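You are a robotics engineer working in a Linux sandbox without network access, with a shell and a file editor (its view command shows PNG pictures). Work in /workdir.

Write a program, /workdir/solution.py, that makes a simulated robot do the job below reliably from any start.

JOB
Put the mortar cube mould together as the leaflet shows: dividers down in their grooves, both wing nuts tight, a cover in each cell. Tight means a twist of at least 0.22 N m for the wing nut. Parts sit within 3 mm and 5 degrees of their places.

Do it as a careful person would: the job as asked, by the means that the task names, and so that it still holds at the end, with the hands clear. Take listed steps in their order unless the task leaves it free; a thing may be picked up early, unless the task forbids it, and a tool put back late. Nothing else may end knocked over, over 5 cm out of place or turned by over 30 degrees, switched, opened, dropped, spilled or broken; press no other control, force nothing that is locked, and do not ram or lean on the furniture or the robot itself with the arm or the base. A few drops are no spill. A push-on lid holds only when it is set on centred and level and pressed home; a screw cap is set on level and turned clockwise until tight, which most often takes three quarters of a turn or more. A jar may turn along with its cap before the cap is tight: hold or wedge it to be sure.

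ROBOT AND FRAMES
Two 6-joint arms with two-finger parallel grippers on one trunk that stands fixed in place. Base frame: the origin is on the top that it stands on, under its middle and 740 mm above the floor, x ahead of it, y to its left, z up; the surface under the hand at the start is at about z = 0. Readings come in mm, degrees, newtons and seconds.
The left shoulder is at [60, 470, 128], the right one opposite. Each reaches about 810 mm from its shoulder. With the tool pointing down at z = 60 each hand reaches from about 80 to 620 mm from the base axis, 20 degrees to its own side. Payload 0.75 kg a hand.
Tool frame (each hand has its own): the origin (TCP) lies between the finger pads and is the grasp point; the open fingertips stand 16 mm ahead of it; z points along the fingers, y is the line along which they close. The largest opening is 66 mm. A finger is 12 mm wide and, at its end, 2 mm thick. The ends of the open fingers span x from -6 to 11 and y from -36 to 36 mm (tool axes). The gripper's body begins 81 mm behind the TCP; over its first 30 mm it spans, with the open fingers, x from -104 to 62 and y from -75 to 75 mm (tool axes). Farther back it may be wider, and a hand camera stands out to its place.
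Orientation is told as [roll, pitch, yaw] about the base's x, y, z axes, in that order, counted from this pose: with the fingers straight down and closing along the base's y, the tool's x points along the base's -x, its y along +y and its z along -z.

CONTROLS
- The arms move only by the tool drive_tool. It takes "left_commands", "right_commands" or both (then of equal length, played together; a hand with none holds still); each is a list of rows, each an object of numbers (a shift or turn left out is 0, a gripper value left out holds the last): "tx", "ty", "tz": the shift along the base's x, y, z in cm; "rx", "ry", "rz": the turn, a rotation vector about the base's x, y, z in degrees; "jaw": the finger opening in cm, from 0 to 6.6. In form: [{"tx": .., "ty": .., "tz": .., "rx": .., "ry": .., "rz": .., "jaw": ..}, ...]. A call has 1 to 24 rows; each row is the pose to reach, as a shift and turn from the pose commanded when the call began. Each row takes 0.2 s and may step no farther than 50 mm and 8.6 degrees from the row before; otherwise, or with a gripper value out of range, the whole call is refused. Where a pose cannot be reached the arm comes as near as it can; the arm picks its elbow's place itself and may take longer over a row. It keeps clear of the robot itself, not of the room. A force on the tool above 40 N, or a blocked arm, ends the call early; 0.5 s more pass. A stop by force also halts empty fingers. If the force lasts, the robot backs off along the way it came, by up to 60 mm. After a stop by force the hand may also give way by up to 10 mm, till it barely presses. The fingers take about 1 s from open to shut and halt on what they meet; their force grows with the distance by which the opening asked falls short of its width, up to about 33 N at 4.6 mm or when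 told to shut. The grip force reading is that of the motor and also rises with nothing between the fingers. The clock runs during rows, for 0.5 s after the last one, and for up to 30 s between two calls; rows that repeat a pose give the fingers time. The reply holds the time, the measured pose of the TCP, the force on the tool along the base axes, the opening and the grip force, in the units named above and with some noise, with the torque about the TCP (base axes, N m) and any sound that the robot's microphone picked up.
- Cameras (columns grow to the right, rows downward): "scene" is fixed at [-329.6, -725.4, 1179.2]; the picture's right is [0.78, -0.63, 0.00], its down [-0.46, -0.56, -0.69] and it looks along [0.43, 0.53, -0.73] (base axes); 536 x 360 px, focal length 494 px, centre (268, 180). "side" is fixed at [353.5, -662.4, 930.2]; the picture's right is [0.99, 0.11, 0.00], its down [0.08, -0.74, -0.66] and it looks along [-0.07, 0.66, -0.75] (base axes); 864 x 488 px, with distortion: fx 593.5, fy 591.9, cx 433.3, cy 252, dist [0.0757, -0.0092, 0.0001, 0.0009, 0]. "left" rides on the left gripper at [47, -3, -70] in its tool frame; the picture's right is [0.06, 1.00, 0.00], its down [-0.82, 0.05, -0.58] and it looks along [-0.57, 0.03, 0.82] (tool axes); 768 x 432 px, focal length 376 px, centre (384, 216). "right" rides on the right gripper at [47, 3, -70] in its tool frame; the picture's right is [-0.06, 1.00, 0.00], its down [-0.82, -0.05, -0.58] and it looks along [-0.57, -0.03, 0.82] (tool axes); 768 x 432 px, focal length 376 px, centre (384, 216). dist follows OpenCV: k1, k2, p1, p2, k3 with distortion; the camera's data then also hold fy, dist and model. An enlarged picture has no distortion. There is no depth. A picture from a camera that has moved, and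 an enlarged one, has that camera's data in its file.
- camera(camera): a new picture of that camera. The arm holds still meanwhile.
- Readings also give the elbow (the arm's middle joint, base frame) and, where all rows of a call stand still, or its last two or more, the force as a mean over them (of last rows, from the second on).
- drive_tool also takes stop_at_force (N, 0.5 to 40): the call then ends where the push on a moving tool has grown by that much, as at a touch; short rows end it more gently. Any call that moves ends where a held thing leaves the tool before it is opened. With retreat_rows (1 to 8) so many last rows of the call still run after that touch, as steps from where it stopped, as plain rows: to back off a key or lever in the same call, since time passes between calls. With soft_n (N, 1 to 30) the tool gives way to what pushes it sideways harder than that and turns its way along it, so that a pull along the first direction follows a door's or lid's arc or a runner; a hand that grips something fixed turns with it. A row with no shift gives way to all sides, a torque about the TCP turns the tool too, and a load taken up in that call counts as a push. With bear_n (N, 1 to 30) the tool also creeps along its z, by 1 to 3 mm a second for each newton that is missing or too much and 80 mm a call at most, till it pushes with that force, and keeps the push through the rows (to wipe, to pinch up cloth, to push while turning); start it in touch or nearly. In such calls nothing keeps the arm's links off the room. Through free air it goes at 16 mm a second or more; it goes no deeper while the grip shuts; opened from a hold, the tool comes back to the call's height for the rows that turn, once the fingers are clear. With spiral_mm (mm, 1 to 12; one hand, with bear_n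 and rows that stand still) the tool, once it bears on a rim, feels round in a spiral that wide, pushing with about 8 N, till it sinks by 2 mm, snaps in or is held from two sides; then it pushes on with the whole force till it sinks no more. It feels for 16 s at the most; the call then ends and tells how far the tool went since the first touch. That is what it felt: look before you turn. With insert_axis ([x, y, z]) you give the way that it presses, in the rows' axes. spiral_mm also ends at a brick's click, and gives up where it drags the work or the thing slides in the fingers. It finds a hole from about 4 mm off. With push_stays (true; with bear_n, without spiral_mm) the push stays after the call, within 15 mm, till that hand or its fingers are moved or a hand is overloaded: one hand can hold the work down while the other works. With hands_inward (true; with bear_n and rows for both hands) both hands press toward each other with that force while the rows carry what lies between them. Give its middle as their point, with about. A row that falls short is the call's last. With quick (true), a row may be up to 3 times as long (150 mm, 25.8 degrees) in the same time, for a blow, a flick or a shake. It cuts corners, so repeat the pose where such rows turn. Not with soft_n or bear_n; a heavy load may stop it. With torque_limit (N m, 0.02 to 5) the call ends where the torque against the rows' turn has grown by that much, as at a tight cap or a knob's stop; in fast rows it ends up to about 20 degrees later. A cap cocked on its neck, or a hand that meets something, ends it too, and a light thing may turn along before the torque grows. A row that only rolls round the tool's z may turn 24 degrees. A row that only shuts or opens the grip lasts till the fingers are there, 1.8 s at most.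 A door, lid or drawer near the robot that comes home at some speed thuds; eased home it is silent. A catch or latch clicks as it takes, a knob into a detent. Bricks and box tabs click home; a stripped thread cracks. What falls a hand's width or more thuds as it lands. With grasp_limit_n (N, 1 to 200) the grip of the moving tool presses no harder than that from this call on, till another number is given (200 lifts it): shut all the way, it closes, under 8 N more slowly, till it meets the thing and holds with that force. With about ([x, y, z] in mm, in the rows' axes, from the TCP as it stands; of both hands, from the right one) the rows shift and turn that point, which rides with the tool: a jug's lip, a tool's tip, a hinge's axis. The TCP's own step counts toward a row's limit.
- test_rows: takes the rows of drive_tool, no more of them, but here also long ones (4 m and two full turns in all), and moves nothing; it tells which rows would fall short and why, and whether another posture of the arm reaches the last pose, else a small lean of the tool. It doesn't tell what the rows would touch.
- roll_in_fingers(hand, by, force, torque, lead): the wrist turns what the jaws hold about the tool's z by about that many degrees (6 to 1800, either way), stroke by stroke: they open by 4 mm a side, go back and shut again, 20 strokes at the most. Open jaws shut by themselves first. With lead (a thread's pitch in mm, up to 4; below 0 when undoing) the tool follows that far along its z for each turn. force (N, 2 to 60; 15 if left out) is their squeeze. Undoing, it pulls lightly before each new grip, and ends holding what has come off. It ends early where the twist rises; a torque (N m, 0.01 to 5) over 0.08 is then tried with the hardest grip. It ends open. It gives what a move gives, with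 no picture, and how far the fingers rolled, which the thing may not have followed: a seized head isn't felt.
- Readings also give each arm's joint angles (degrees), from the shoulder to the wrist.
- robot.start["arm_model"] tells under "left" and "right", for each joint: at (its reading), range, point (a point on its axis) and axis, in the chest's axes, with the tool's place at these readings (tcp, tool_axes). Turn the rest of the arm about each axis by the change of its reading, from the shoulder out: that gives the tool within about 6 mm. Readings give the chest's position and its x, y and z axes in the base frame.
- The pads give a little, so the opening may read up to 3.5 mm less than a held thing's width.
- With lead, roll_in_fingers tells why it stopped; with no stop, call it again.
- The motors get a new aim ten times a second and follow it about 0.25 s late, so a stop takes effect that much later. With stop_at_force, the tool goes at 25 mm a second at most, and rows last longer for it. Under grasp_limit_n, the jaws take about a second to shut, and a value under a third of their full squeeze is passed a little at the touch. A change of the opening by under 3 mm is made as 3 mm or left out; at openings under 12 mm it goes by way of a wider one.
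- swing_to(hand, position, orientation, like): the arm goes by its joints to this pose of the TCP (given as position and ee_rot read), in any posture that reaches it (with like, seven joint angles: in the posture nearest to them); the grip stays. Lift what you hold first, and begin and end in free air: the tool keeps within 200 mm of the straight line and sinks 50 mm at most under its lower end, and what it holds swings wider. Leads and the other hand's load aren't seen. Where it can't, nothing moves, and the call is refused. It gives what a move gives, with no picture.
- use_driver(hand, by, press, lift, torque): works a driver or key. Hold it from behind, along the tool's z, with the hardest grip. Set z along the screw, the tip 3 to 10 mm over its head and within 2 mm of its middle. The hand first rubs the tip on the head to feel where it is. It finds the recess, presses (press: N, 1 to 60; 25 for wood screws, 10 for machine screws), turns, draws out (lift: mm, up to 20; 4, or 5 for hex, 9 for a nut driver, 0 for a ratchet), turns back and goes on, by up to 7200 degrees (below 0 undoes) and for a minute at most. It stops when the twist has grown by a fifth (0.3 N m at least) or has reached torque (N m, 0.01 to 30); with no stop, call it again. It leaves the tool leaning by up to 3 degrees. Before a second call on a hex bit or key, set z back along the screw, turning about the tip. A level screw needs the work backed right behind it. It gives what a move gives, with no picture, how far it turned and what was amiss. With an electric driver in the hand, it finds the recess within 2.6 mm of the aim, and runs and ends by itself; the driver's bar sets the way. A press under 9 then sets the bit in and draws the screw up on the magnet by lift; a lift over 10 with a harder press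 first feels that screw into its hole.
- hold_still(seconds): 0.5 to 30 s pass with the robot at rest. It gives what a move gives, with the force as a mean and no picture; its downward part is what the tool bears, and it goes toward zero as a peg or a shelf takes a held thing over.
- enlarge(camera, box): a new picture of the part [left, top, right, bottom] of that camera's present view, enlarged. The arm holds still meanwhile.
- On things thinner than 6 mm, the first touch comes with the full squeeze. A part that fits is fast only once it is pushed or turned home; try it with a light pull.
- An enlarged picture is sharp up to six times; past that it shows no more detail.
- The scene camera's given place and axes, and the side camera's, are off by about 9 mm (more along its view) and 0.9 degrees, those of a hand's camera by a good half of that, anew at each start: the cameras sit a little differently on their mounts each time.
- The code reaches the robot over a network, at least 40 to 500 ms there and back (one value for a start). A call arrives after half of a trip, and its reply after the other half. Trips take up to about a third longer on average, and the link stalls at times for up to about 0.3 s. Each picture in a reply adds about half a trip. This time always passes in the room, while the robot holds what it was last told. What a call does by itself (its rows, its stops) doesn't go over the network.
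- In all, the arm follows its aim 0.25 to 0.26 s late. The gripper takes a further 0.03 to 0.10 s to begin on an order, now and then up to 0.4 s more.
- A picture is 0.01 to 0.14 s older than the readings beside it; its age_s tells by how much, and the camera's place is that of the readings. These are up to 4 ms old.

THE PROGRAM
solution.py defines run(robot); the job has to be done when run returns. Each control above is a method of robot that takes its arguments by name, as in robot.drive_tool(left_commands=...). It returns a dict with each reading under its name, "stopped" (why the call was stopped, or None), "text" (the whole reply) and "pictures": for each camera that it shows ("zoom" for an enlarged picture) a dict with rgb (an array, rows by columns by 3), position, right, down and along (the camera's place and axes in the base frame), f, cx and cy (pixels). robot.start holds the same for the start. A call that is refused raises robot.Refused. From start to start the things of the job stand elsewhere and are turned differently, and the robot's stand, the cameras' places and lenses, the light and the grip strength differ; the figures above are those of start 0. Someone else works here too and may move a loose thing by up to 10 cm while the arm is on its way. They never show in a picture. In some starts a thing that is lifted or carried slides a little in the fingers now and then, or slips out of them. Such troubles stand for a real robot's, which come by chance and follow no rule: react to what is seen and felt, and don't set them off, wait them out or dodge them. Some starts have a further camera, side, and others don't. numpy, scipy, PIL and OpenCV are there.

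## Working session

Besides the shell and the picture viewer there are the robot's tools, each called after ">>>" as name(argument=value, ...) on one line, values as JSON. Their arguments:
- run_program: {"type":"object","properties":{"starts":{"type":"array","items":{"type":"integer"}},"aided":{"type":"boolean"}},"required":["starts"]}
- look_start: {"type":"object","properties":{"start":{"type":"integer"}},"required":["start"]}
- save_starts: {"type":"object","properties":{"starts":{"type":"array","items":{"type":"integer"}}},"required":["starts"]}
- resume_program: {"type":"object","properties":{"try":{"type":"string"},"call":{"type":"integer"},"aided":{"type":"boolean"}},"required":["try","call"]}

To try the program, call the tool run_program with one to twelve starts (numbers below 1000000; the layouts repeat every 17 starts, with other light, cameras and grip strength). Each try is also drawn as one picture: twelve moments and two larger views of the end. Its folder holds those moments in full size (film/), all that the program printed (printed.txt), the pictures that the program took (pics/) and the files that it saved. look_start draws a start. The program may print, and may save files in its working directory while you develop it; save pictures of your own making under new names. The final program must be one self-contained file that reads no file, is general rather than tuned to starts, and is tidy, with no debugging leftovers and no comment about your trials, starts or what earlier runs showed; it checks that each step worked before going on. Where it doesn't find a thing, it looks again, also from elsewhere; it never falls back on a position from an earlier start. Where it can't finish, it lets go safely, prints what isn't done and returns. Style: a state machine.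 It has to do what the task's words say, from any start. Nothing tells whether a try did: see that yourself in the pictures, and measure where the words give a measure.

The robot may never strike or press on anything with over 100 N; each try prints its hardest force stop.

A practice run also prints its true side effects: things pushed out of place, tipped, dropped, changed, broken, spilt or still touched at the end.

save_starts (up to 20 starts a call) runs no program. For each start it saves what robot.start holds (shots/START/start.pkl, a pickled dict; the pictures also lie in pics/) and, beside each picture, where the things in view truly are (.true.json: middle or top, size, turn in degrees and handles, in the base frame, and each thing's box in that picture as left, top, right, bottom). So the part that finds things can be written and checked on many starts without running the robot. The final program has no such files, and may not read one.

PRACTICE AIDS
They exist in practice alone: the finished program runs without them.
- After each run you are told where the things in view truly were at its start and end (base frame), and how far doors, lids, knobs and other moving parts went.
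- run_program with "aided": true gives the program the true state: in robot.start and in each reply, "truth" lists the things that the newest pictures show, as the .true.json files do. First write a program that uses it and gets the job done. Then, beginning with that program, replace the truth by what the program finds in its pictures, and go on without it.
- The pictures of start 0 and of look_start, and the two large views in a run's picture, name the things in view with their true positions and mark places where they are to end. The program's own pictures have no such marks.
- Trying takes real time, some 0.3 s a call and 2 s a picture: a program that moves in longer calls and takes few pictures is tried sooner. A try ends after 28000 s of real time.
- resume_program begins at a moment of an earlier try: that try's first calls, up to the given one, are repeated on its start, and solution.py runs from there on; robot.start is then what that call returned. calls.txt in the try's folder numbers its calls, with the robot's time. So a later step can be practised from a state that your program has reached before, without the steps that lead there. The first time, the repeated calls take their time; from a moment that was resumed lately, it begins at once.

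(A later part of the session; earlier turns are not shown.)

```bash
cd /workdir; cat src/g_plan.py src/h_wrench.py
```

```text
# ---------------------------------------------------------------- how to take a part and where to put it

PAD = np.array([4.0, 0, 8])
APPROACH = 45.0


class Grip:
    """A way to hold a part: the hand's pose in the part's frame, and the width between the pads.

    The open hand may come with a lean, which the part takes on as the fingers shut.
    Where the fingers would be in the way, or would make the part bind, they let it go so many mm early.
    """

    def __init__(self, point, closing, along, width, slack, back=0.0, cost=0.0, early=0.0, lean=0.0):
        R = np.c_[np.cross(closing, along), closing, along]
        self.T, self.coming = (frame(point, R @ spin(X, a)) @ frame(-PAD - back * Z) for a in (0, lean))
        self.width, self.opening, self.cost, self.early = width, min(width + slack, FULL_OPENING), cost, early


def grips_of(shape):
    def family(point, closings, width, slack, tilts=range(-50, 51, 10), along=-Z, cost=0.0, leans=(), **more):
        ways = [(slack, 0, cost), (8, 0, cost + 1.5)] + [(slack, lean, cost + 1.5) for lean in leans]
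        return [Grip(point, closing, spin(closing, tilt) @ along, width, play, cost=price, lean=lean, **more)
                for closing in closings for tilt in tilts for play, lean, price in ways]

    def around(step):
        return spin(Z, np.arange(0, 360, step)) @ X

    if shape is WALL:
        return family((0, 0, 34), (Y, -Y), 14, 16, leans=(-10, 10))
    if shape is DIVIDER:
        return family((0, 0, 43), (Y, -Y), 57, 9, early=18) + family((0, 0, 39), (X, -X), 6, 13, cost=3)
    if shape is COLLAR:
        return [g for side in (-1, 1) for g in family((0, side * 31.45, 12), (Y, -Y), 4, 16, early=24)]
    if shape is SPACER:
        return family((0, 0, 12), around(30), 22, 16)
    if shape is COVER:
        return family((0, 0, 31), around(30), 20, 18)
    return family((0, 0, 19), (X, -X), 44, 14, range(-120, 121, 10), back=2.5) + [
        g for along in (Y, -Y)
        for g in family((0, 0, 6.5), (Z, -Z), 13, 14, range(-40, 41, 10), along, back=4, cost=2, leans=(-29, 29))]


GRIPS = {shape: grips_of(shape) for shape in (WALL, DIVIDER, COLLAR, SPACER, COVER, NUT)}


class Seat:
    """Where a part is to go: its poses that count as right, and how far below its entry it rests.

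    From the height guided on down, the part slides home by itself.
    """

    def __init__(self, shape, poses, depth, guided=0.0, on=None):
        self.shape, self.poses, self.depth, self.guided, self.on = shape, np.array(poses), depth, guided, on

    def places(self):
        return self.on.T @ self.poses if self.on else self.poses

    def takes(self, part):
        """Count the part as fitted if it stands here, and tell whether it does."""
        T = inv(self.on.T) @ part.T
        pose = min(self.poses, key=lambda pose: abs(wrap(yaw_of(T) - yaw_of(pose))))
        off = step_between(pose, T)
        twist = abs(off[5]) if self.shape not in (SPACER, NUT) else 0
        right = not part.lost and norm(off[:2]) < 3 and abs(off[2]) < 2.5 and norm(off[3:5]) < 4.5 and twist < 5
        part.seat = self if right else None
        if right:
            part.put(self.on.T @ flat(*T[:2, 3], yaw_of(T), pose[2, 3]), flatly(0.3, 0.3), self.on)
        return right


def leaflet_steps(plate):
    """The seats on the plate, step by step."""
    def seats(shape, places, z, top, guided, step):
        return [Seat(shape, [flat(x, 0, yaw, z) for yaw in range(0, 360, step)], top - z, guided, plate.pose) for x in places]

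    studs = (STUD_X, -STUD_X)
    return [[Seat(WALL, [flat(0, y, yaw, PLATE_TOP)], PIN_TOP - PLATE_TOP, 5, plate.pose)
             for y, yaw in ((PIN_Y, 0), (-PIN_Y, 180))],
            seats(DIVIDER, GROOVES, PLATE_TOP, WALL_TOP, 28, 180),
            seats(COLLAR, [0], WALL_TOP, STUD_TOP, 30.5, 180),
            seats(SPACER, studs, LUG_TOP, STUD_TOP, 16, 15),
            seats(NUT, studs, THREAD_TOP, THREAD_TOP + 2, 2.5, 15),
            seats(COVER, CELLS, WALL_TOP - PLUG, WALL_TOP + 20, 3.5, 90)]


class Move:
    """One carry: the arm and the grip that take a part to one of a seat's poses."""

    def __init__(self, cost, part, arm, grip, seat, number):
        self.cost, self.part, self.arm, self.grip, self.seat, self.number = cost, part, arm, grip, seat, number

    @property
    def place(self):
        return self.seat.places()[self.number]

    @property
    def off(self):
        """Where the part is, from its place along the base's axes."""
        return self.part.T[:3, 3] - self.place[:3, 3]

    @property
    def foot(self):
        """How high the corners of the part's foot are over its place."""
        points = self.part.shape.points
        return carry(inv(self.place) @ self.part.T, points[points[:, 2] < 0.1])[:, 2]

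    @property
    def hold(self):
        """The hand's pose in the part's frame."""
        return inv(self.part.T) @ self.arm.hand.T

    def taking(self, back=0.0):
        return self.part.T @ self.grip.coming @ frame(-Z * back)

    def setting(self, height, aside=(0, 0)):
        """The hand's pose that has the part so high over its place."""
        return shifted(self.place, np.r_[aside, height]) @ (self.hold if self.arm.held and self.seat.on else self.grip.T)

    def in_reach(self, bench):
        taking = self.arm.held or bench.reaches(self.arm, [self.taking(APPROACH), self.taking()])
        return taking and bench.reaches(self.arm, [self.setting(self.seat.depth + 12), self.setting(self.grip.early)])


class Planner:
    """Chooses how a part gets to a seat with the most room, if need be by way of free spots on the table."""

    RELAY = 4.0

    def __init__(self, bench, part, carry=None):
        """With carry, the Move that has the part in hand, it goes on from the hold that the hand has.

        Pressing the part on the table swings it between the pads, so there the like grips will do too.
        """
        self.bench, self.part, self.terrain = bench, part, bench.terrain(but=part)
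        self.grips = list(GRIPS[part.shape])
        if carry:
            self.grips.append(copy.copy(carry.grip))
            self.grips[-1].T = carry.hold
        self.openings, self.costs, self.early = np.array([(g.opening, g.cost, g.early) for g in self.grips]).T
        if carry:
            off = np.array([step_between(carry.hold @ frame(PAD), g.T @ frame(PAD)) for g in self.grips])
            like = (norm(off[:, :3], axis=1) < 15) & (norm(off[:, [3, 5]], axis=1) < 15) & (np.abs(off[:, 4]) < 45)
            self.start = np.full((2, 1, len(self.grips)), np.inf)
            self.start[bench.arms.index(carry.arm), 0, like] = 4 + np.abs(off[like, 4]) / 10
            self.exact = np.where(np.arange(len(self.grips)) == len(self.grips) - 1, self.start - 4, np.inf)
        else:
            self.start = self.exact = self.taking(part.T[None])

    def strain(self, hands, wanted=True):
        """The cost, by arm, pose and grip, of the open hand being at all these poses; infinite where it cannot."""
        hands, costs = np.array(hands), []
        for arm in self.bench.arms:
            costs.append(arm.strain(arm.joints(hands)).max(0))
        costs = np.where(wanted, costs, np.inf) + (np.degrees(np.arccos(-hands[0, ..., 2, 2].clip(-1, 1))) / 35) ** 2
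        for hand in hands:
            for opening in set(self.openings):
                chosen = np.isfinite(costs).any(0) & (self.openings == opening)
                if chosen.any():
                    fingers, palm = self.terrain.hand_room(hand[chosen], opening)
                    cramped = ((3 / fingers.clip(1)) ** 2 + (12 / palm.clip(1)) ** 2) / len(hands)
                    costs[:, chosen] += np.where((fingers < 1) | (palm < 4), np.inf, cramped)
        return costs

    def taking(self, poses):
        hands = poses[:, None] @ [grip.coming for grip in self.grips]
        return self.costs + self.strain([hands @ frame(-Z * back) for back in (0, 20, APPROACH)])

    def setting(self, seat, wanted=True):
        hands = seat.places()[:, None] @ [grip.T for grip in self.grips]
        low = shifted(hands, np.outer(self.early * bool(seat.on), Z))
        return self.strain([low, shifted(hands, Z * (seat.depth + 8)), low @ frame(-Z * 30)], wanted)

    def spots(self):
        """A seat made of poses on the table that are well clear of everything."""
        shape = self.part.shape
        x, y = np.mgrid[190:470:20, -230:340:20].reshape(2, -1)
        points = np.c_[x, y, 0 * x]
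        rests = [LYING] + [frame(Z * 3, spin(X, lean)) for lean in (-20, 20)] if shape is NUT else [UPRIGHT]
        poses = frame(points)[:, None] @ frame(R=spin(Z, np.arange(0, 360, 30)))
        free = self.terrain.room(poses, np.vstack([shape.points, shape.skin[::3]]) * [1, 1, 0])[0] >= 12
        ring = np.vstack([r * spin(Z, np.arange(0, 360, 15)) @ X + Z * r / 2 for r in (25, 50, 80, 110)])
        openness = sum(self.terrain.room(frame(points), piece)[0] for piece in np.split(ring, 16))
        worth, chosen = np.where(free.any(1), openness - norm(points - [280, 0, 0], axis=1) / 5, -np.inf), []
        for _ in range(4):
            best = np.argmax(worth)
            if np.isfinite(worth[best]):
                chosen += [T @ rest for T in poses[best][free[best]] for rest in rests]
            worth[norm(points - points[best], axis=1) < 90] = -np.inf
        return Seat(shape, chosen, 6 + shape.radius / 4)

    def options(self, seats, relay):
        """Seats that the part may go to next, with the costs from there on by arm, pose and grip."""
        options = [(seat, self.setting(seat, relay or np.isfinite(self.exact))) for seat in seats]
        if relay and len((spots := self.spots()).poses):
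            by_spot = setting = self.setting(spots)
            if seats:
                retaking = self.taking(np.array([settled(spots.shape, T)[0] for T in spots.poses]))
                onward = np.min([costs.min(1, keepdims=True) for _, costs in options], 0)
                for _ in range(2):
                    by_spot = setting + self.RELAY + (retaking + onward).min((0, 2))[:, None]
                    onward = np.minimum(onward, by_spot.min(1, keepdims=True))
            options.append((spots, by_spot))
        return options

    def moves(self, seats, relay):
        """The cheapest few Moves toward these seats; with no seats, just to the table."""
        moves = []
        for seat, costs in self.options(seats, relay):
            costs = costs + (self.exact if seat.on else np.minimum(self.exact, self.start))
            for index in np.argsort(costs, None)[:40]:
                arm, number, grip = np.unravel_index(index, costs.shape)
                if np.isfinite(costs.flat[index]):
                    moves.append(Move(costs.flat[index], self.part, self.bench.arms[arm], self.grips[grip], seat, number))
        return moves

# ---------------------------------------------------------------- turning a wing nut


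class Wrench:
    """Open fingers that stand astride a nut's wings and turn it by rolling, half a turn for each stroke."""

    GAP, PLAY, LIFT = 29.0, 55.0, 28.0
    TIGHT = 0.5
    ROLL = np.eye(6)[5]

    def __init__(self, bench, nut):
        self.bench, self.nut, self.turned = bench, nut, 0.0
        self.stud = nut.seat.poses[0, :2, 3]
        self.place(yaw_of(nut.pose.T))
        self.arm, self.axis, self.low, self.high = self.stance()

    def place(self, yaw):
        """Put the nut on its stud, as far down as it has been turned."""
        z, plate = max(THREAD_TOP - self.turned / 360 * PITCH, SPACER_TOP), self.bench.plate.pose
        self.nut.put(plate.T @ flat(*self.stud, yaw, z), (0.2, 0.2, 0.5, 0, 0, 10), plate)

    def hands(self, arm, axis, rolls, lift):
        """The hand's poses at these readings of its last joint, so many mm above the wings' middle."""
        across = unit(np.cross(axis, X))
        R = np.c_[np.cross(across, axis), across, axis] @ spin(Z, [0, 180])
        q = arm.joints(frame(self.nut.T[:3, 3] + Z * (17 + 15 * (1 + axis[2]) + lift) - 8 * axis, R)).mean(0)
        return arm.pose_at(q + np.multiply.outer(np.asarray(rolls) - q[5], self.ROLL))

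    def hand(self, roll, lift=0.0):
        return self.hands(self.arm, self.axis, roll, lift)

    def stance(self):
        """The arm, the tool's axis and the span of rolls that leave the most room."""
        terrain, rolls, stances = self.bench.terrain(but=self.nut), np.arange(-162.0, 163, 6), []
        ways = spin(Z, np.arange(0, 360, 30)) @ X
        axes = [-Z] + [spin(way, tilt) @ -Z for tilt in (7, 14, 21, 27, 32, 37) for way in ways]
        for arm, axis in itertools.product(self.bench.arms, axes):
            hands = np.array([self.hands(arm, axis, rolls, lift) for lift in (SPACER_TOP - THREAD_TOP, self.LIFT)])
            strain = arm.strain(arm.joints(hands) * (1 - self.ROLL)).max()
            if np.isfinite(strain):
                fingers, palm = terrain.hand_room(hands, self.GAP)
                runs, count = ndimage.label(((fingers > 1) & (palm > 10)).all(0))
                span = max((rolls[runs == k + 1] for k in range(count)), key=len, default=[0])
                if np.ptp(span) >= 215:
                    cost = (angle(axis, -Z) / 15) ** 2 + 2 * strain + (360 - np.ptp(span)) / 100
                    stances.append((cost, arm, axis, max(span[0], span[-1] - 300), span[-1]))
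        if not stances:
            raise Trouble("no room to turn a wing nut")
        return min(stances, key=lambda stance: stance[0])[1:]

    def square(self):
        """The roll at which the wings run midway between the fingers, and the roll to come down at."""
        rolls = self.low - 35 + np.arange(0, 180, 2)
        roll = rolls[np.argmin(np.abs(self.hand(rolls)[:, :3, 1] @ self.nut.T[:3, 0]))]
        return roll, max(roll + 15, self.low)

    def stroke(self, by=180.0):
        """Turn the nut on by up to so many degrees. True once it is tight."""
        bench, arm, nut = self.bench, self.arm, self.nut
        bench.travel(arm, self.hand(self.square()[1], self.LIFT), self.GAP)
        bench.look(arm, nut, (0.4, 0.4, 1, 0, 0, 12))
        if nut.lost or norm(nut.pose.T[:2, 3] - self.stud) > 3:
            raise Trouble("a wing nut is not seen on its stud")
        self.place(yaw_of(nut.pose.T))
        square, entry = self.square()
        if abs(entry - arm.q[5]) > 40:
            bench.travel(arm, self.hand(entry, self.LIFT))
        arm.slide(self.hand(entry, 20), 60)
        arm.settle(self.hand(entry, 20), 1.2, 2)
        arm.slide(self.hand(entry), 50)
        if arm.miss(self.hand(entry))[0][2] < -4:
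            raise Trouble("the fingers came down on a wing")
        tight = self.roll(min(square + self.PLAY + by, self.high))
        turned = max(arm.q[5] - square - self.PLAY, 0)
        self.turned += turned
        self.place(yaw_of(nut.pose.T) - turned)
        arm.send([arm.aim - 20 * self.ROLL])
        arm.slide(self.hand(arm.q[5], self.LIFT), 100)
        return tight

    def roll(self, end):
        """Roll on to this reading of the last joint, by small steps where it goes hard. True where the nut holds."""
        arm, easy, sweep = self.arm, 3, 360
        for _ in range(60):
            if easy >= 3:
                easy, aim = 0, arm.aim + min(end - arm.q[5], sweep) * self.ROLL
                if not arm.send([aim], expect_stop=True, torque_limit=0.3):
                    sweep = 30
                elif arm.twist < 0.3 and arm.q[5] > end - 5:
                    break
            arm.send([arm.aim + 3 * self.ROLL])
            arm.wait()
            easy = easy + 1 if arm.twist < 0.2 else 0
            if arm.twist > self.TIGHT:
                return True
            if arm.q[5] > end or norm(arm.miss(self.hand(arm.q[5]))[0]) > 7:
                break
        return False
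```

```bash
cd /workdir; cat src/i_job.py; cat exp/dbg.py; cat mk.sh
```

```text
# ---------------------------------------------------------------- the job


class State(Enum):
    SURVEY = auto()
    CALIBRATE = auto()
    CHOOSE = auto()
    SEEK = auto()
    REACH = auto()
    GRASP = auto()
    CARRY = auto()
    SET_DOWN = auto()
    INSERT = auto()
    RELEASE = auto()
    TIGHTEN = auto()
    RECOVER = auto()
    INSPECT = auto()
    DONE = auto()


class Job:
    """The state machine. Each state is the method of its name, which gives the next state."""

    PATIENCE = 12
    RUN_DOWN = 1750.0
    HOLD_DOUBT = np.array([1, 0.7, 1, 1.2, 2, 1.2])

    def __init__(self, robot):
        self.robot, self.bench = robot, Bench(robot)
        self.steps = leaflet_steps(self.bench.plate)
        self.move, self.wrenches, self.tightened = None, {}, 0
        self.setbacks, self.failed, self.sought = 0, [], []
        self.surveyed = self.inspected = False

    def run(self):
        state = State.SURVEY
        while state is not State.DONE:
            try:
                state = getattr(self, state.name.lower())()
            except (Trouble, self.robot.Refused) as trouble:
                print("%s: %s" % (state.name.lower(), trouble))
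                self.setbacks += 1
                state = State.RECOVER if self.setbacks < self.PATIENCE + 5 else State.DONE
        self.finish()

    @property
    def open_seats(self):
        """The empty seats of the first step that has any."""
        return next((empty for step in self.steps if (empty := self.empty(step))), [])

    def empty(self, seats):
        return [seat for seat in seats if not any(part.seat is seat for part in self.bench.kit)]

    @property
    def tight(self):
        return self.tightened == 3

    def progress(self):
        self.setbacks, self.failed, self.sought = 0, [], []

    def survey(self):
        """Find the kit with the scene camera."""
        bench = self.bench
        for arm in bench.arms:
            arm.find_camera()
        bench.park()
        view = bench.overview()
        for _ in range(2):
            bench.find_leaflet(view)
            bench.discover(view, far=True)
            bench.align_scene([view], free=True)
        self.surveyed = True
        return State.CHOOSE

    def calibrate(self):
        """Learn where a hand truly is from looks at the kit in many postures."""
        bench = self.bench
        arm = next(arm for arm in bench.arms if not arm.calibration.ready)
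        plate = np.array([330.0, 80, 0]) if bench.plate.lost else bench.plate.T[:3, 3]
        side = np.array([360, 100 + 290 * arm.side, 0])
        for share, roll, distance in ((0, 0, 330), (0.5, -50, 330), (1, 0, 330), (0, 70, 280), (1, 140, 280),
                                      (0, -70, 260), (1, -130, 260)):
            if bench.gaze([arm], plate + share * (side - plate), roll, distance):
                view = bench.look(arm)
                if arm.calibration.sightings:
                    bench.discover(view)
        if not arm.calibration.ready:
            raise Trouble("the %s hand's pictures do not fit the kit" % arm.name)
        bench.park()
        bench.align_scene([bench.scene_view(plate, zoom) for zoom in (2.5, 5)], free=False)
        return State.CHOOSE

    def choose(self):
        """Decide what is to be done next."""
        bench, seats = self.bench, self.open_seats
        if self.setbacks >= self.PATIENCE:
            return State.DONE
        if not self.surveyed:
            return State.SURVEY
        if not all(arm.calibration.ready for arm in bench.arms):
            return State.CALIBRATE
        if any(part not in self.sought for part in bench.missing()):
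            return State.SEEK
        if not seats:
            return State.DONE if self.inspected else State.INSPECT
        if seats[0].shape is COVER and not self.tight:
            return State.TIGHTEN
        parts = [p for p in bench.all(seats[0].shape) if not (p.seat or p.lost or bench.plate.lost)]
        self.sought = self.sought if parts else []
        self.plan([Planner(bench, part) for part in parts], seats)
        return State.REACH

    def plan(self, planners, seats):
        """Take the cheapest Move that is in reach; one that has failed counts as dearer."""
        def cost(move):
            return move.cost + 2 * sum(move.arm is old.arm and move.part is old.part
                                       and angle(move.grip.T[:3, 1], old.grip.T[:3, 1]) < 20 for old in self.failed)

        for relay in (False, True):
            moves = sorted((move for planner in planners for move in planner.moves(seats, relay)), key=cost)
            for move in moves[:30]:
                if (relay or cost(move) < 8) and move.in_reach(self.bench):
                    self.move = move
                    return
        raise Trouble("no way is found to take a %s to its place" % (seats or [self.move.part])[0].shape.name)

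    def seek(self):
        """Look for lost parts: where they were, with the scene camera, and then all over the table."""
        bench = self.bench

        def look_at(point, roll=0, distance=330):
            arms = sorted(bench.arms, key=lambda arm: norm(point - arm.shoulder))
            if bench.missing() and (arm := bench.gaze(arms, point, roll, distance)):
                bench.discover(bench.look(arm))

        for part in bench.missing():
            if part.lost and part.T[0, 3] < 1000:
                look_at(part.T[:3, 3] * [1, 1, 0], 0, 280)
        if bench.missing():
            bench.park()
            bench.discover(bench.overview(), far=True)
        for roll, y, x in itertools.product((0, 70, -70), (-220, 0, 220, 440), (200, 440)):
            look_at(np.array([x, y, 0.0]), roll)
        self.sought = bench.missing()
        return State.CHOOSE

    def reach(self):
        """Bring the open hand before the part and look at it from there."""
        bench, move = self.bench, self.move
        before = move.part.T
        bench.travel(move.arm, move.taking(APPROACH), move.grip.opening)
        view = bench.look(move.arm, move.part, move.part.doubt(1.5, 1.5))
        if move.part.support < 0.72:
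            lost = move.part.lost
            bench.mark(move.part, True)
            bench.discover(view, least=max(move.part.support + 0.05, 0.52))
            bench.mark(move.part, lost and move.part.lost)
        if move.part.lost:
            raise Trouble("the %s is not where it was" % move.part.shape.name)
        off = step_between(before, move.part.T)
        if norm(off[:3]) > 5 or norm(off[3:]) > 6:
            raise Trouble("the %s has moved" % move.part.shape.name)
        return State.GRASP

    def grasp(self):
        """Shut the fingers on the part and lift it."""
        move = self.move
        arm, part = move.arm, move.part
        self.failed.append(move)
        arm.slide(move.taking(12), 100)
        arm.settle(move.taking(12), 1.2, 2)
        arm.slide(move.taking(), 50)
        arm.settle(move.taking(), 1.5, 2)
        if norm(arm.miss(move.taking())[0]) > 4:
            raise Trouble("the fingers do not get round the %s" % part.shape.name)
        arm.grip(0)
        arm.wait()
        if not arm.grips(move.grip.width):
            raise Trouble("the fingers have missed the %s" % part.shape.name)
        self.failed.pop()
        lift = 60 if part.on is self.bench.plate.pose else 25
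        arm.held = part
        if self.wrenches.pop(part, None):
            self.tightened = 0
        part.put(arm.T @ inv(move.grip.T), 2 * self.HOLD_DOUBT, arm.hand, inv(move.grip.T @ frame(PAD)))
        arm.slide(shifted(arm.T, Z * lift), 60)
        return State.CARRY

    def watch(self, planned=True):
        """See how the part sits in the hand; it has to sit much as the Move was planned for."""
        move = self.move
        doubt = np.maximum(move.part.pose.doubt, self.HOLD_DOUBT * (1 if planned else 2))
        self.bench.look(move.arm, move.part, doubt, scene=True)
        if move.part.lost or not move.arm.grips(move.grip.width):
            raise Trouble("the %s is not seen in the hand" % move.part.shape.name)
        off = step_between(move.grip.T, move.hold)
        if planned and max(norm(off[:3]), norm(off[3:])) > 8:
            raise Trouble("the %s has slid in the fingers" % move.part.shape.name)

    def carry(self):
        """Plan anew from the hold that the hand has got, and bring the part over its place."""
        bench = self.bench
        self.watch(planned=False)
        down = self.setbacks >= self.PATIENCE or sum(old.part is self.move.part for old in self.failed) % 3 == 2
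        self.plan([Planner(bench, self.move.part, self.move)], [] if down else self.open_seats)
        move = self.move
        bench.travel(move.arm, move.setting(move.seat.depth + 12))
        self.watch(planned=bool(move.seat.on))
        return State.INSERT if move.seat.on else State.SET_DOWN

    def set_down(self):
        """Stand the part on the table, to take it anew from there."""
        move = self.move
        move.arm.slide(move.setting(-3), 25, relax=False, free=False)
        return State.RELEASE

    def insert(self):
        """Lower the part into its seat, and feel round where it stays up."""
        move = self.move
        for aside in 1.2 * np.array([(0, 0), (0, 0), (1, 0), (-1, 0), (0, 1), (0, -1)]):
            self.line_up(aside)
            if self.lower(aside):
                return State.RELEASE
        self.failed.append(move)
        raise Trouble("the %s does not go down" % move.part.shape.name)

    def line_up(self, aside):
        """Bring the part just over its seat. The joints are most exact in small steps that go on the same way."""
        move = self.move
        for within in (0.9, 1.0, 1.2, 1.5):
            for height in (11, 7.5, 4.5, 2):
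                move.arm.slide(move.setting(move.seat.depth + height, aside), 30, relax=False)
                if height == 7.5:
                    self.watch()
            twist = np.radians(wrap(yaw_of(move.part.T) - yaw_of(move.place))) * move.part.shape.radius
            if np.hypot(norm(move.off[:2] - aside), twist) < within:
                return

    def lower(self, aside):
        """Go down by stages for as long as the part follows. True when it is home, or will slide there."""
        move = self.move
        end = move.grip.early or -4
        for height in [*np.arange(move.seat.depth - 7, end + 4, -16), end, end - 2]:
            move.arm.slide(move.setting(height, aside), 20, relax=False, free=False)
            self.watch(planned=False)
            top, upright = move.foot.max(), angle(move.part.T[:3, 2], Z) < 5
            if top > max(height, 0) + 5.5 or not upright or height <= end and top < max(end, 0) + 3:
                break
        if top < move.seat.guided and upright:
            return True
        move.arm.slide(shifted(move.arm.T, Z * 4), 20)
        self.watch()
        return False

    def release(self):
        """Let go, back off and see whether the part sits right."""
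        bench, move = self.bench, self.move
        arm, part, seat = move.arm, move.part, move.seat
        arm.relax()
        if seat.on and move.foot.max() > 4:
            self.jog()
        arm.grip(move.grip.opening)
        arm.held = None
        if seat.on:
            part.put(move.place, (1, 1, 1.5, 1.2, 1.2, 1.5), seat.on)
        else:
            part.lay(move.place, 3, 4)
        arm.slide(arm.T @ frame(-Z * APPROACH), 60)
        bench.look(arm, part, part.pose.sigma, scene=bool(seat.on))
        if not seat.on:
            self.setbacks += 1
        elif seat.takes(part):
            print("a %s is in place" % part.shape.name)
            self.progress()
        else:
            self.failed.append(move)
            raise Trouble("the %s does not sit right" % part.shape.name)
        return State.CHOOSE

    def jog(self):
        """Rock a part that is not yet down between loose fingers, so that it slips off any edge that it rests on."""
        arm, middle = self.move.arm, self.move.arm.T
        arm.grip(self.move.grip.width + 4)
        for side in (1, -1, 1, 0):
            arm.slide(middle @ frame(Y * 4 * side), 20, free=False)

    def tighten(self):
        """One stroke at a nut. The collar rocks, so the first nut is run down before either is made tight."""
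        for nut in self.bench.all(NUT):
            self.wrenches[nut] = self.wrenches.get(nut) or Wrench(self.bench, nut)
        first, second = self.wrenches.values()
        if first.turned < self.RUN_DOWN - 20 and not self.tightened:
            if first.stroke(min(self.RUN_DOWN - first.turned, 180)):
                first.turned = self.RUN_DOWN
            return State.CHOOSE
        wrench = (second, first, second)[self.tightened]
        if wrench.stroke():
            print("a wing nut is tight after %.1f turns" % (wrench.turned / 360))
            self.tightened += 1
            self.progress()
        elif wrench.turned > 2 * self.RUN_DOWN:
            raise Trouble("a wing nut does not get tight")
        return State.CHOOSE

    def recover(self):
        """Get the hands free after a trouble, and go on with the part if it is still held."""
        bench, move = self.bench, self.move
        for arm in bench.arms:
            arm.wait()
            if arm.held and arm.grips(move.grip.width):
                bench.mark(arm.held, False)
                over = move.seat.depth + 12 - move.foot.min() if norm(move.off[:2]) < 30 and move.seat.on else 0
                arm.slide(shifted(arm.T, Z * max(over, 8)), 40)
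                return State.CARRY
            if arm.held:
                arm.held.lay(arm.held.T, 5, 5)
                bench.mark(arm.held, True)
                arm.held = None
            if arm.jaw == 0:
                arm.grip(move.grip.opening)
            if min(bench.terrain().hand_room(arm.T, arm.gap)) < 12:
                arm.slide(arm.T @ frame(-Z * 35), 60)
        return State.CHOOSE

    def inspect(self):
        """Look at the covers once more, now that all is together."""
        bench = self.bench
        arm = bench.gaze(bench.arms, bench.plate.T[:3, 3] + Z * WALL_TOP, 0, 240)
        for cover in bench.all(COVER) if arm else ():
            seat = cover.seat
            bench.look(arm, cover, (1, 1, 1.5, 1.2, 1.2, 1.5), scene=True)
            if not seat.takes(cover):
                raise Trouble("a cover does not sit right")
        self.inspected = True
        return State.CHOOSE

    def finish(self):
        """Let go of what is held, take the hands away and tell what is left."""
        try:
            for arm in self.bench.arms:
                if arm.held:
                    arm.slide(shifted(arm.T, -Z * arm.held.T[2, 3]), 25, free=False, expect_stop=True, stop_at_force=12)
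                    arm.grip(self.move.grip.opening)
                    arm.held = None
                    arm.slide(shifted(arm.T, Z * 60), 60)
            self.bench.park()
        except (Trouble, self.robot.Refused) as trouble:
            print("finish: %s" % trouble)
        left = [seat.shape.name for step in self.steps for seat in self.empty(step)]
        left += [] if self.tight else ["tightening the wing nuts"]
        print("Not done: " + ", ".join(left) if left else "The mould is together.")


def run(robot):
    Job(robot).run()
import sys, traceback, os
LOGF=open('log.txt','w',buffering=1); NOW=dict(t=0,n=0,truth=None,fit=None,state='x')
def log(*a): print('%4d %6.1f'%(NOW['n'],NOW['t']),*a,file=LOGF)
_print=print
def print(*a,**k):
    if 'file' in k: return _print(*a,**k)
    log('**',*a)
    NOW['said']=NOW.get('said',0)+(not str(a[0]).startswith('a '))
    if not str(a[0]).startswith('a ') and (NOW['said']<6 or str(a[0])[:3] in('The','Not')): _print('%d'%NOW['t'],str(a[0])[:60])
def v(x,n=1): return '['+' '.join('%.*f'%(n,a) for a in np.ravel(x))+']'
class Spy:
    def __init__(s,r): s.r=r; s.Refused=r.Refused; s.start=r.start
    def __getattr__(s,name):
        def f(**k):
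            NOW['n']+=1
            r=getattr(s.r,name)(**k); NOW['t']=r.get('time_s',NOW['t'])
            if r.get('truth'): NOW['truth']=r['truth']
            if r['stopped']: log('STOP',name,r['stopped'])
            if name=='test_rows' and 'short' in r['text']: log('   test',r['text'][:200])
            extra=[l for l in r['text'].split('\n') if not re.match(r'(left_|right_|chest|time_s|left joints|right joints)',l)]
            extra=[l for l in extra if not l.startswith('stop')]
            if name in('drive_tool','hold_still') and extra: log('   text',extra)
            return r
        return f
_fit=Fit.__init__
def fit_init(self,*a,**k):
    _fit(self,*a,**k); NOW['fit']=self; NOW['fits']=NOW.get('fits',0)+1
Fit.__init__=fit_init
def true_of(part):
    c=carry(part.T,part.shape.middle); L=[t for t in NOW['truth'] or () if KIND.get(t['name']) is part.shape]
    if not L: return ''
    t=min(L,key=lambda t:norm(c-t['centre'])); return 'truth %s yaw %s tilt %s (me %s %.0f)'%(t['centre'],t.get('yaw'),t.get('tilt'),v(c,0),yaw_of(part.T))
_look=Bench.look
def look(self,arm,part=None,doubt=None,scene=False):
    h=arm.T; was=part.pose.T if part else None; NOW['fits']=0; lost={p:p.lost for p in self.kit}; t0=time.process_time()
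    os.makedirs('looks',exist_ok=True); NOW['small']=True; dump((self,arm,part,doubt,scene,NOW['state']),None,'looks/%04d.pkl'%NOW['n']); NOW['small']=False; n0=NOW['n']
    view=_look(self,arm,part,doubt,scene); f=NOW['fit']; fits=NOW['fits']; pickle.dump(NOW['truth'],open('looks/%04d.tru'%n0,'wb'))
    views=[view]+[x for x in {id(e.view):e.view for e in f.edges}.values() if x is not view]; f=Fit(views,[],1); NOW['fits']=fits
    snap(NOW['state'],f,views)
    s='  look#%d x%d %s hand %s sup %s %.1fs'%(COUNT[0],NOW['fits'],arm.name[0],v(step_between(h,arm.T)),v(f.support(),2),time.process_time()-t0)
    if part: s+=' | %s %s sup %s gap %.1f %s'%(part.shape.name,v(step_between(was,part.pose.T)),v([*f.support([part]),f.weakest([part])],2),arm.gap,true_of(part))
    log(s)
    for p in self.kit:
        if p.lost!=lost[p]: log('   LOST' if p.lost else '   BACK',p.shape.name,v(p.T[:3,3],0),v(f.support(self.group(p)),2))
    return view
Bench.look=look
_disc=Bench.discover
def discover(self,view,far=False,**k):
    m=self.missing(); t0=time.process_time(); _disc(self,view,far,**k)
    if m:
        log('  discover %.1fs'%(time.process_time()-t0),[(p.shape.name,v(p.T[:3,3],0)) for p in m if not p.lost],'missing',[p.shape.name for p in self.missing()],v(self.leaflet.T[:2,3],0) if far and self.leaflet else '')
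        if far: view.bodies=[p for p in self.kit if not p.lost]; snap('far',Fit([view],[],1),[view])
Bench.discover=discover
_al=Bench.align_scene
def align(self,views,free):
    T=self.overhead.T; _al(self,views,free); log('  scene',v(step_between(T,self.overhead.T),2),v(NOW['fit'].support(),2))
Bench.align_scene=align
_plan=Job.plan
def plan(self,*a):
    t0=time.process_time(); _plan(self,*a); m=self.move
    log('  plan %s %s at %s -> %s %s tilt %.0f/%.0f q3 %.0f/%.0f cost %.1f early %d %.1fs'%(m.part.shape.name,m.arm.name,v(m.part.T[:3,3],0),'seat' if m.seat.on else 'SPOT',v(m.place[:3,3],0),angle(m.taking()[:3,2],-Z),angle(m.setting(0)[:3,2],-Z),m.arm.joints(m.taking())[2],m.arm.joints(m.setting(0))[2],m.cost,m.grip.early,time.process_time()-t0))
Job.plan=plan
_lower=Job.lower
def lower(self,aside):
    log('  entry',v(step_between(self.move.place,self.move.part.T))); r=_lower(self,aside); log('  lower',r,v(step_between(self.move.place,self.move.part.T)),'F',v(self.move.arm.force)); return r
Job.lower=lower
_slide=Arm.slide
def slide(self,T,*a,**k):
    q0,g=self.q,self.joints(T); _slide(self,T,*a,**k)
    if NOW['state']=='insert': log('     slide',v(-self.miss(T)[0]),'dq',v(g-q0,2),'err',v(self.q-g,2),'F',v(self.force,0),'' if k.get('free',True) else 'push')
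Arm.slide=slide
_takes=Seat.takes
def takes(self,part):
    T=part.T; r=_takes(self,part); log('  takes',r,min((step_between(P,T) for P in self.places()),key=lambda o:abs(o[5])).round(1)); return r
Seat.takes=takes
_roll=Wrench.roll
def roll(self,end):
    q=self.arm.q[5]; r=_roll(self,end); log('  roll %s tilt %.0f %.0f->%.0f of %.0f twist %.2f turned %.0f'%(self.arm.name[0],angle(self.axis,-Z),q,self.arm.q[5],end,self.arm.twist,self.turned),r); return r
Wrench.roll=roll
GLOBALS={id(x):k for k,x in list(globals().items()) if isinstance(x,Shape) or k in('UPRIGHT','LYING')}
class Pk(pickle.Pickler):
    def persistent_id(s,o):
        if isinstance(o,Spy): return 'robot'
        if NOW.get('small') and isinstance(o,np.ndarray) and o.size>100000: return ('img',o.shape)
        return GLOBALS.get(id(o))
class Up(pickle.Unpickler):
    def persistent_load(s,k): return NOW['robot'] if k=='robot' else globals()[k]
    def find_class(s,m,n): return globals()[n] if n in globals() and 'numpy' not in m else super().find_class(m,n)
import types
def dump(job,name,path=None):
    mod=sys.modules.setdefault(Job.__module__,types.ModuleType(Job.__module__))
    for k,x in list(globals().items()):
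        if isinstance(x,type) and x.__module__==Job.__module__ and getattr(mod,k,None) is not x: setattr(mod,k,x)
    Pk(open(path or 'job_%04d_%s.pkl'%(NOW['n'],name),'wb')).dump(job)
def wrap_state(name):
    old=getattr(Job,name)
    def f(self):
        NOW['state']=name
        if name in('choose','carry','insert') and not(name=='choose' and self.open_seats and self.open_seats[0].shape is COVER and not self.tight and NOW['n']%4):
            try: dump(self,name)
            except Exception as e: log('dump failed',repr(e))
        if name!='choose': log(name.upper())
        if UNTIL and UNTIL(self): return State.DONE
        return old(self)
    setattr(Job,name,f)
UNTIL=RESUME=None
for s_ in State:
    if s_ is not State.DONE: wrap_state(s_.name.lower())
_follow=Arm.follow
def follow(self,path,*a,**k):
    q=self.q
    try: _follow(self,path,*a,**k)
    except Trouble:
        log('   from',v(q),'to',v(path[-1]),'rows',len(path),'row4',v(path[min(3,len(path)-1)]),'now',v(self.q),'F',v(self.force)); raise
Arm.follow=follow
def run(robot):
    NOW['robot']=robot=Spy(robot)
    try:
        if not RESUME: return Job(robot).run()
        job=Up(open(RESUME,'rb')).load(); name=RESUME[:-4].split('_')[-1]; NOW['n']=int(RESUME.split('_')[-2])
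        job.survey=lambda: (job.__dict__.pop('survey'),State[name.upper()])[1]
        job.run()
    except Exception: log(traceback.format_exc()); raise
#!/bin/bash
# mk.sh [experiment]: builds solution.py
cd /workdir
if [ -z "$1" ]; then cat src/*.py > solution.py; else cat src/*.py exp/hooks.py $(for e in "$@"; do echo exp/$e.py; done) > solution.py; fi
python -m py_compile solution.py && rm -rf __pycache__
```

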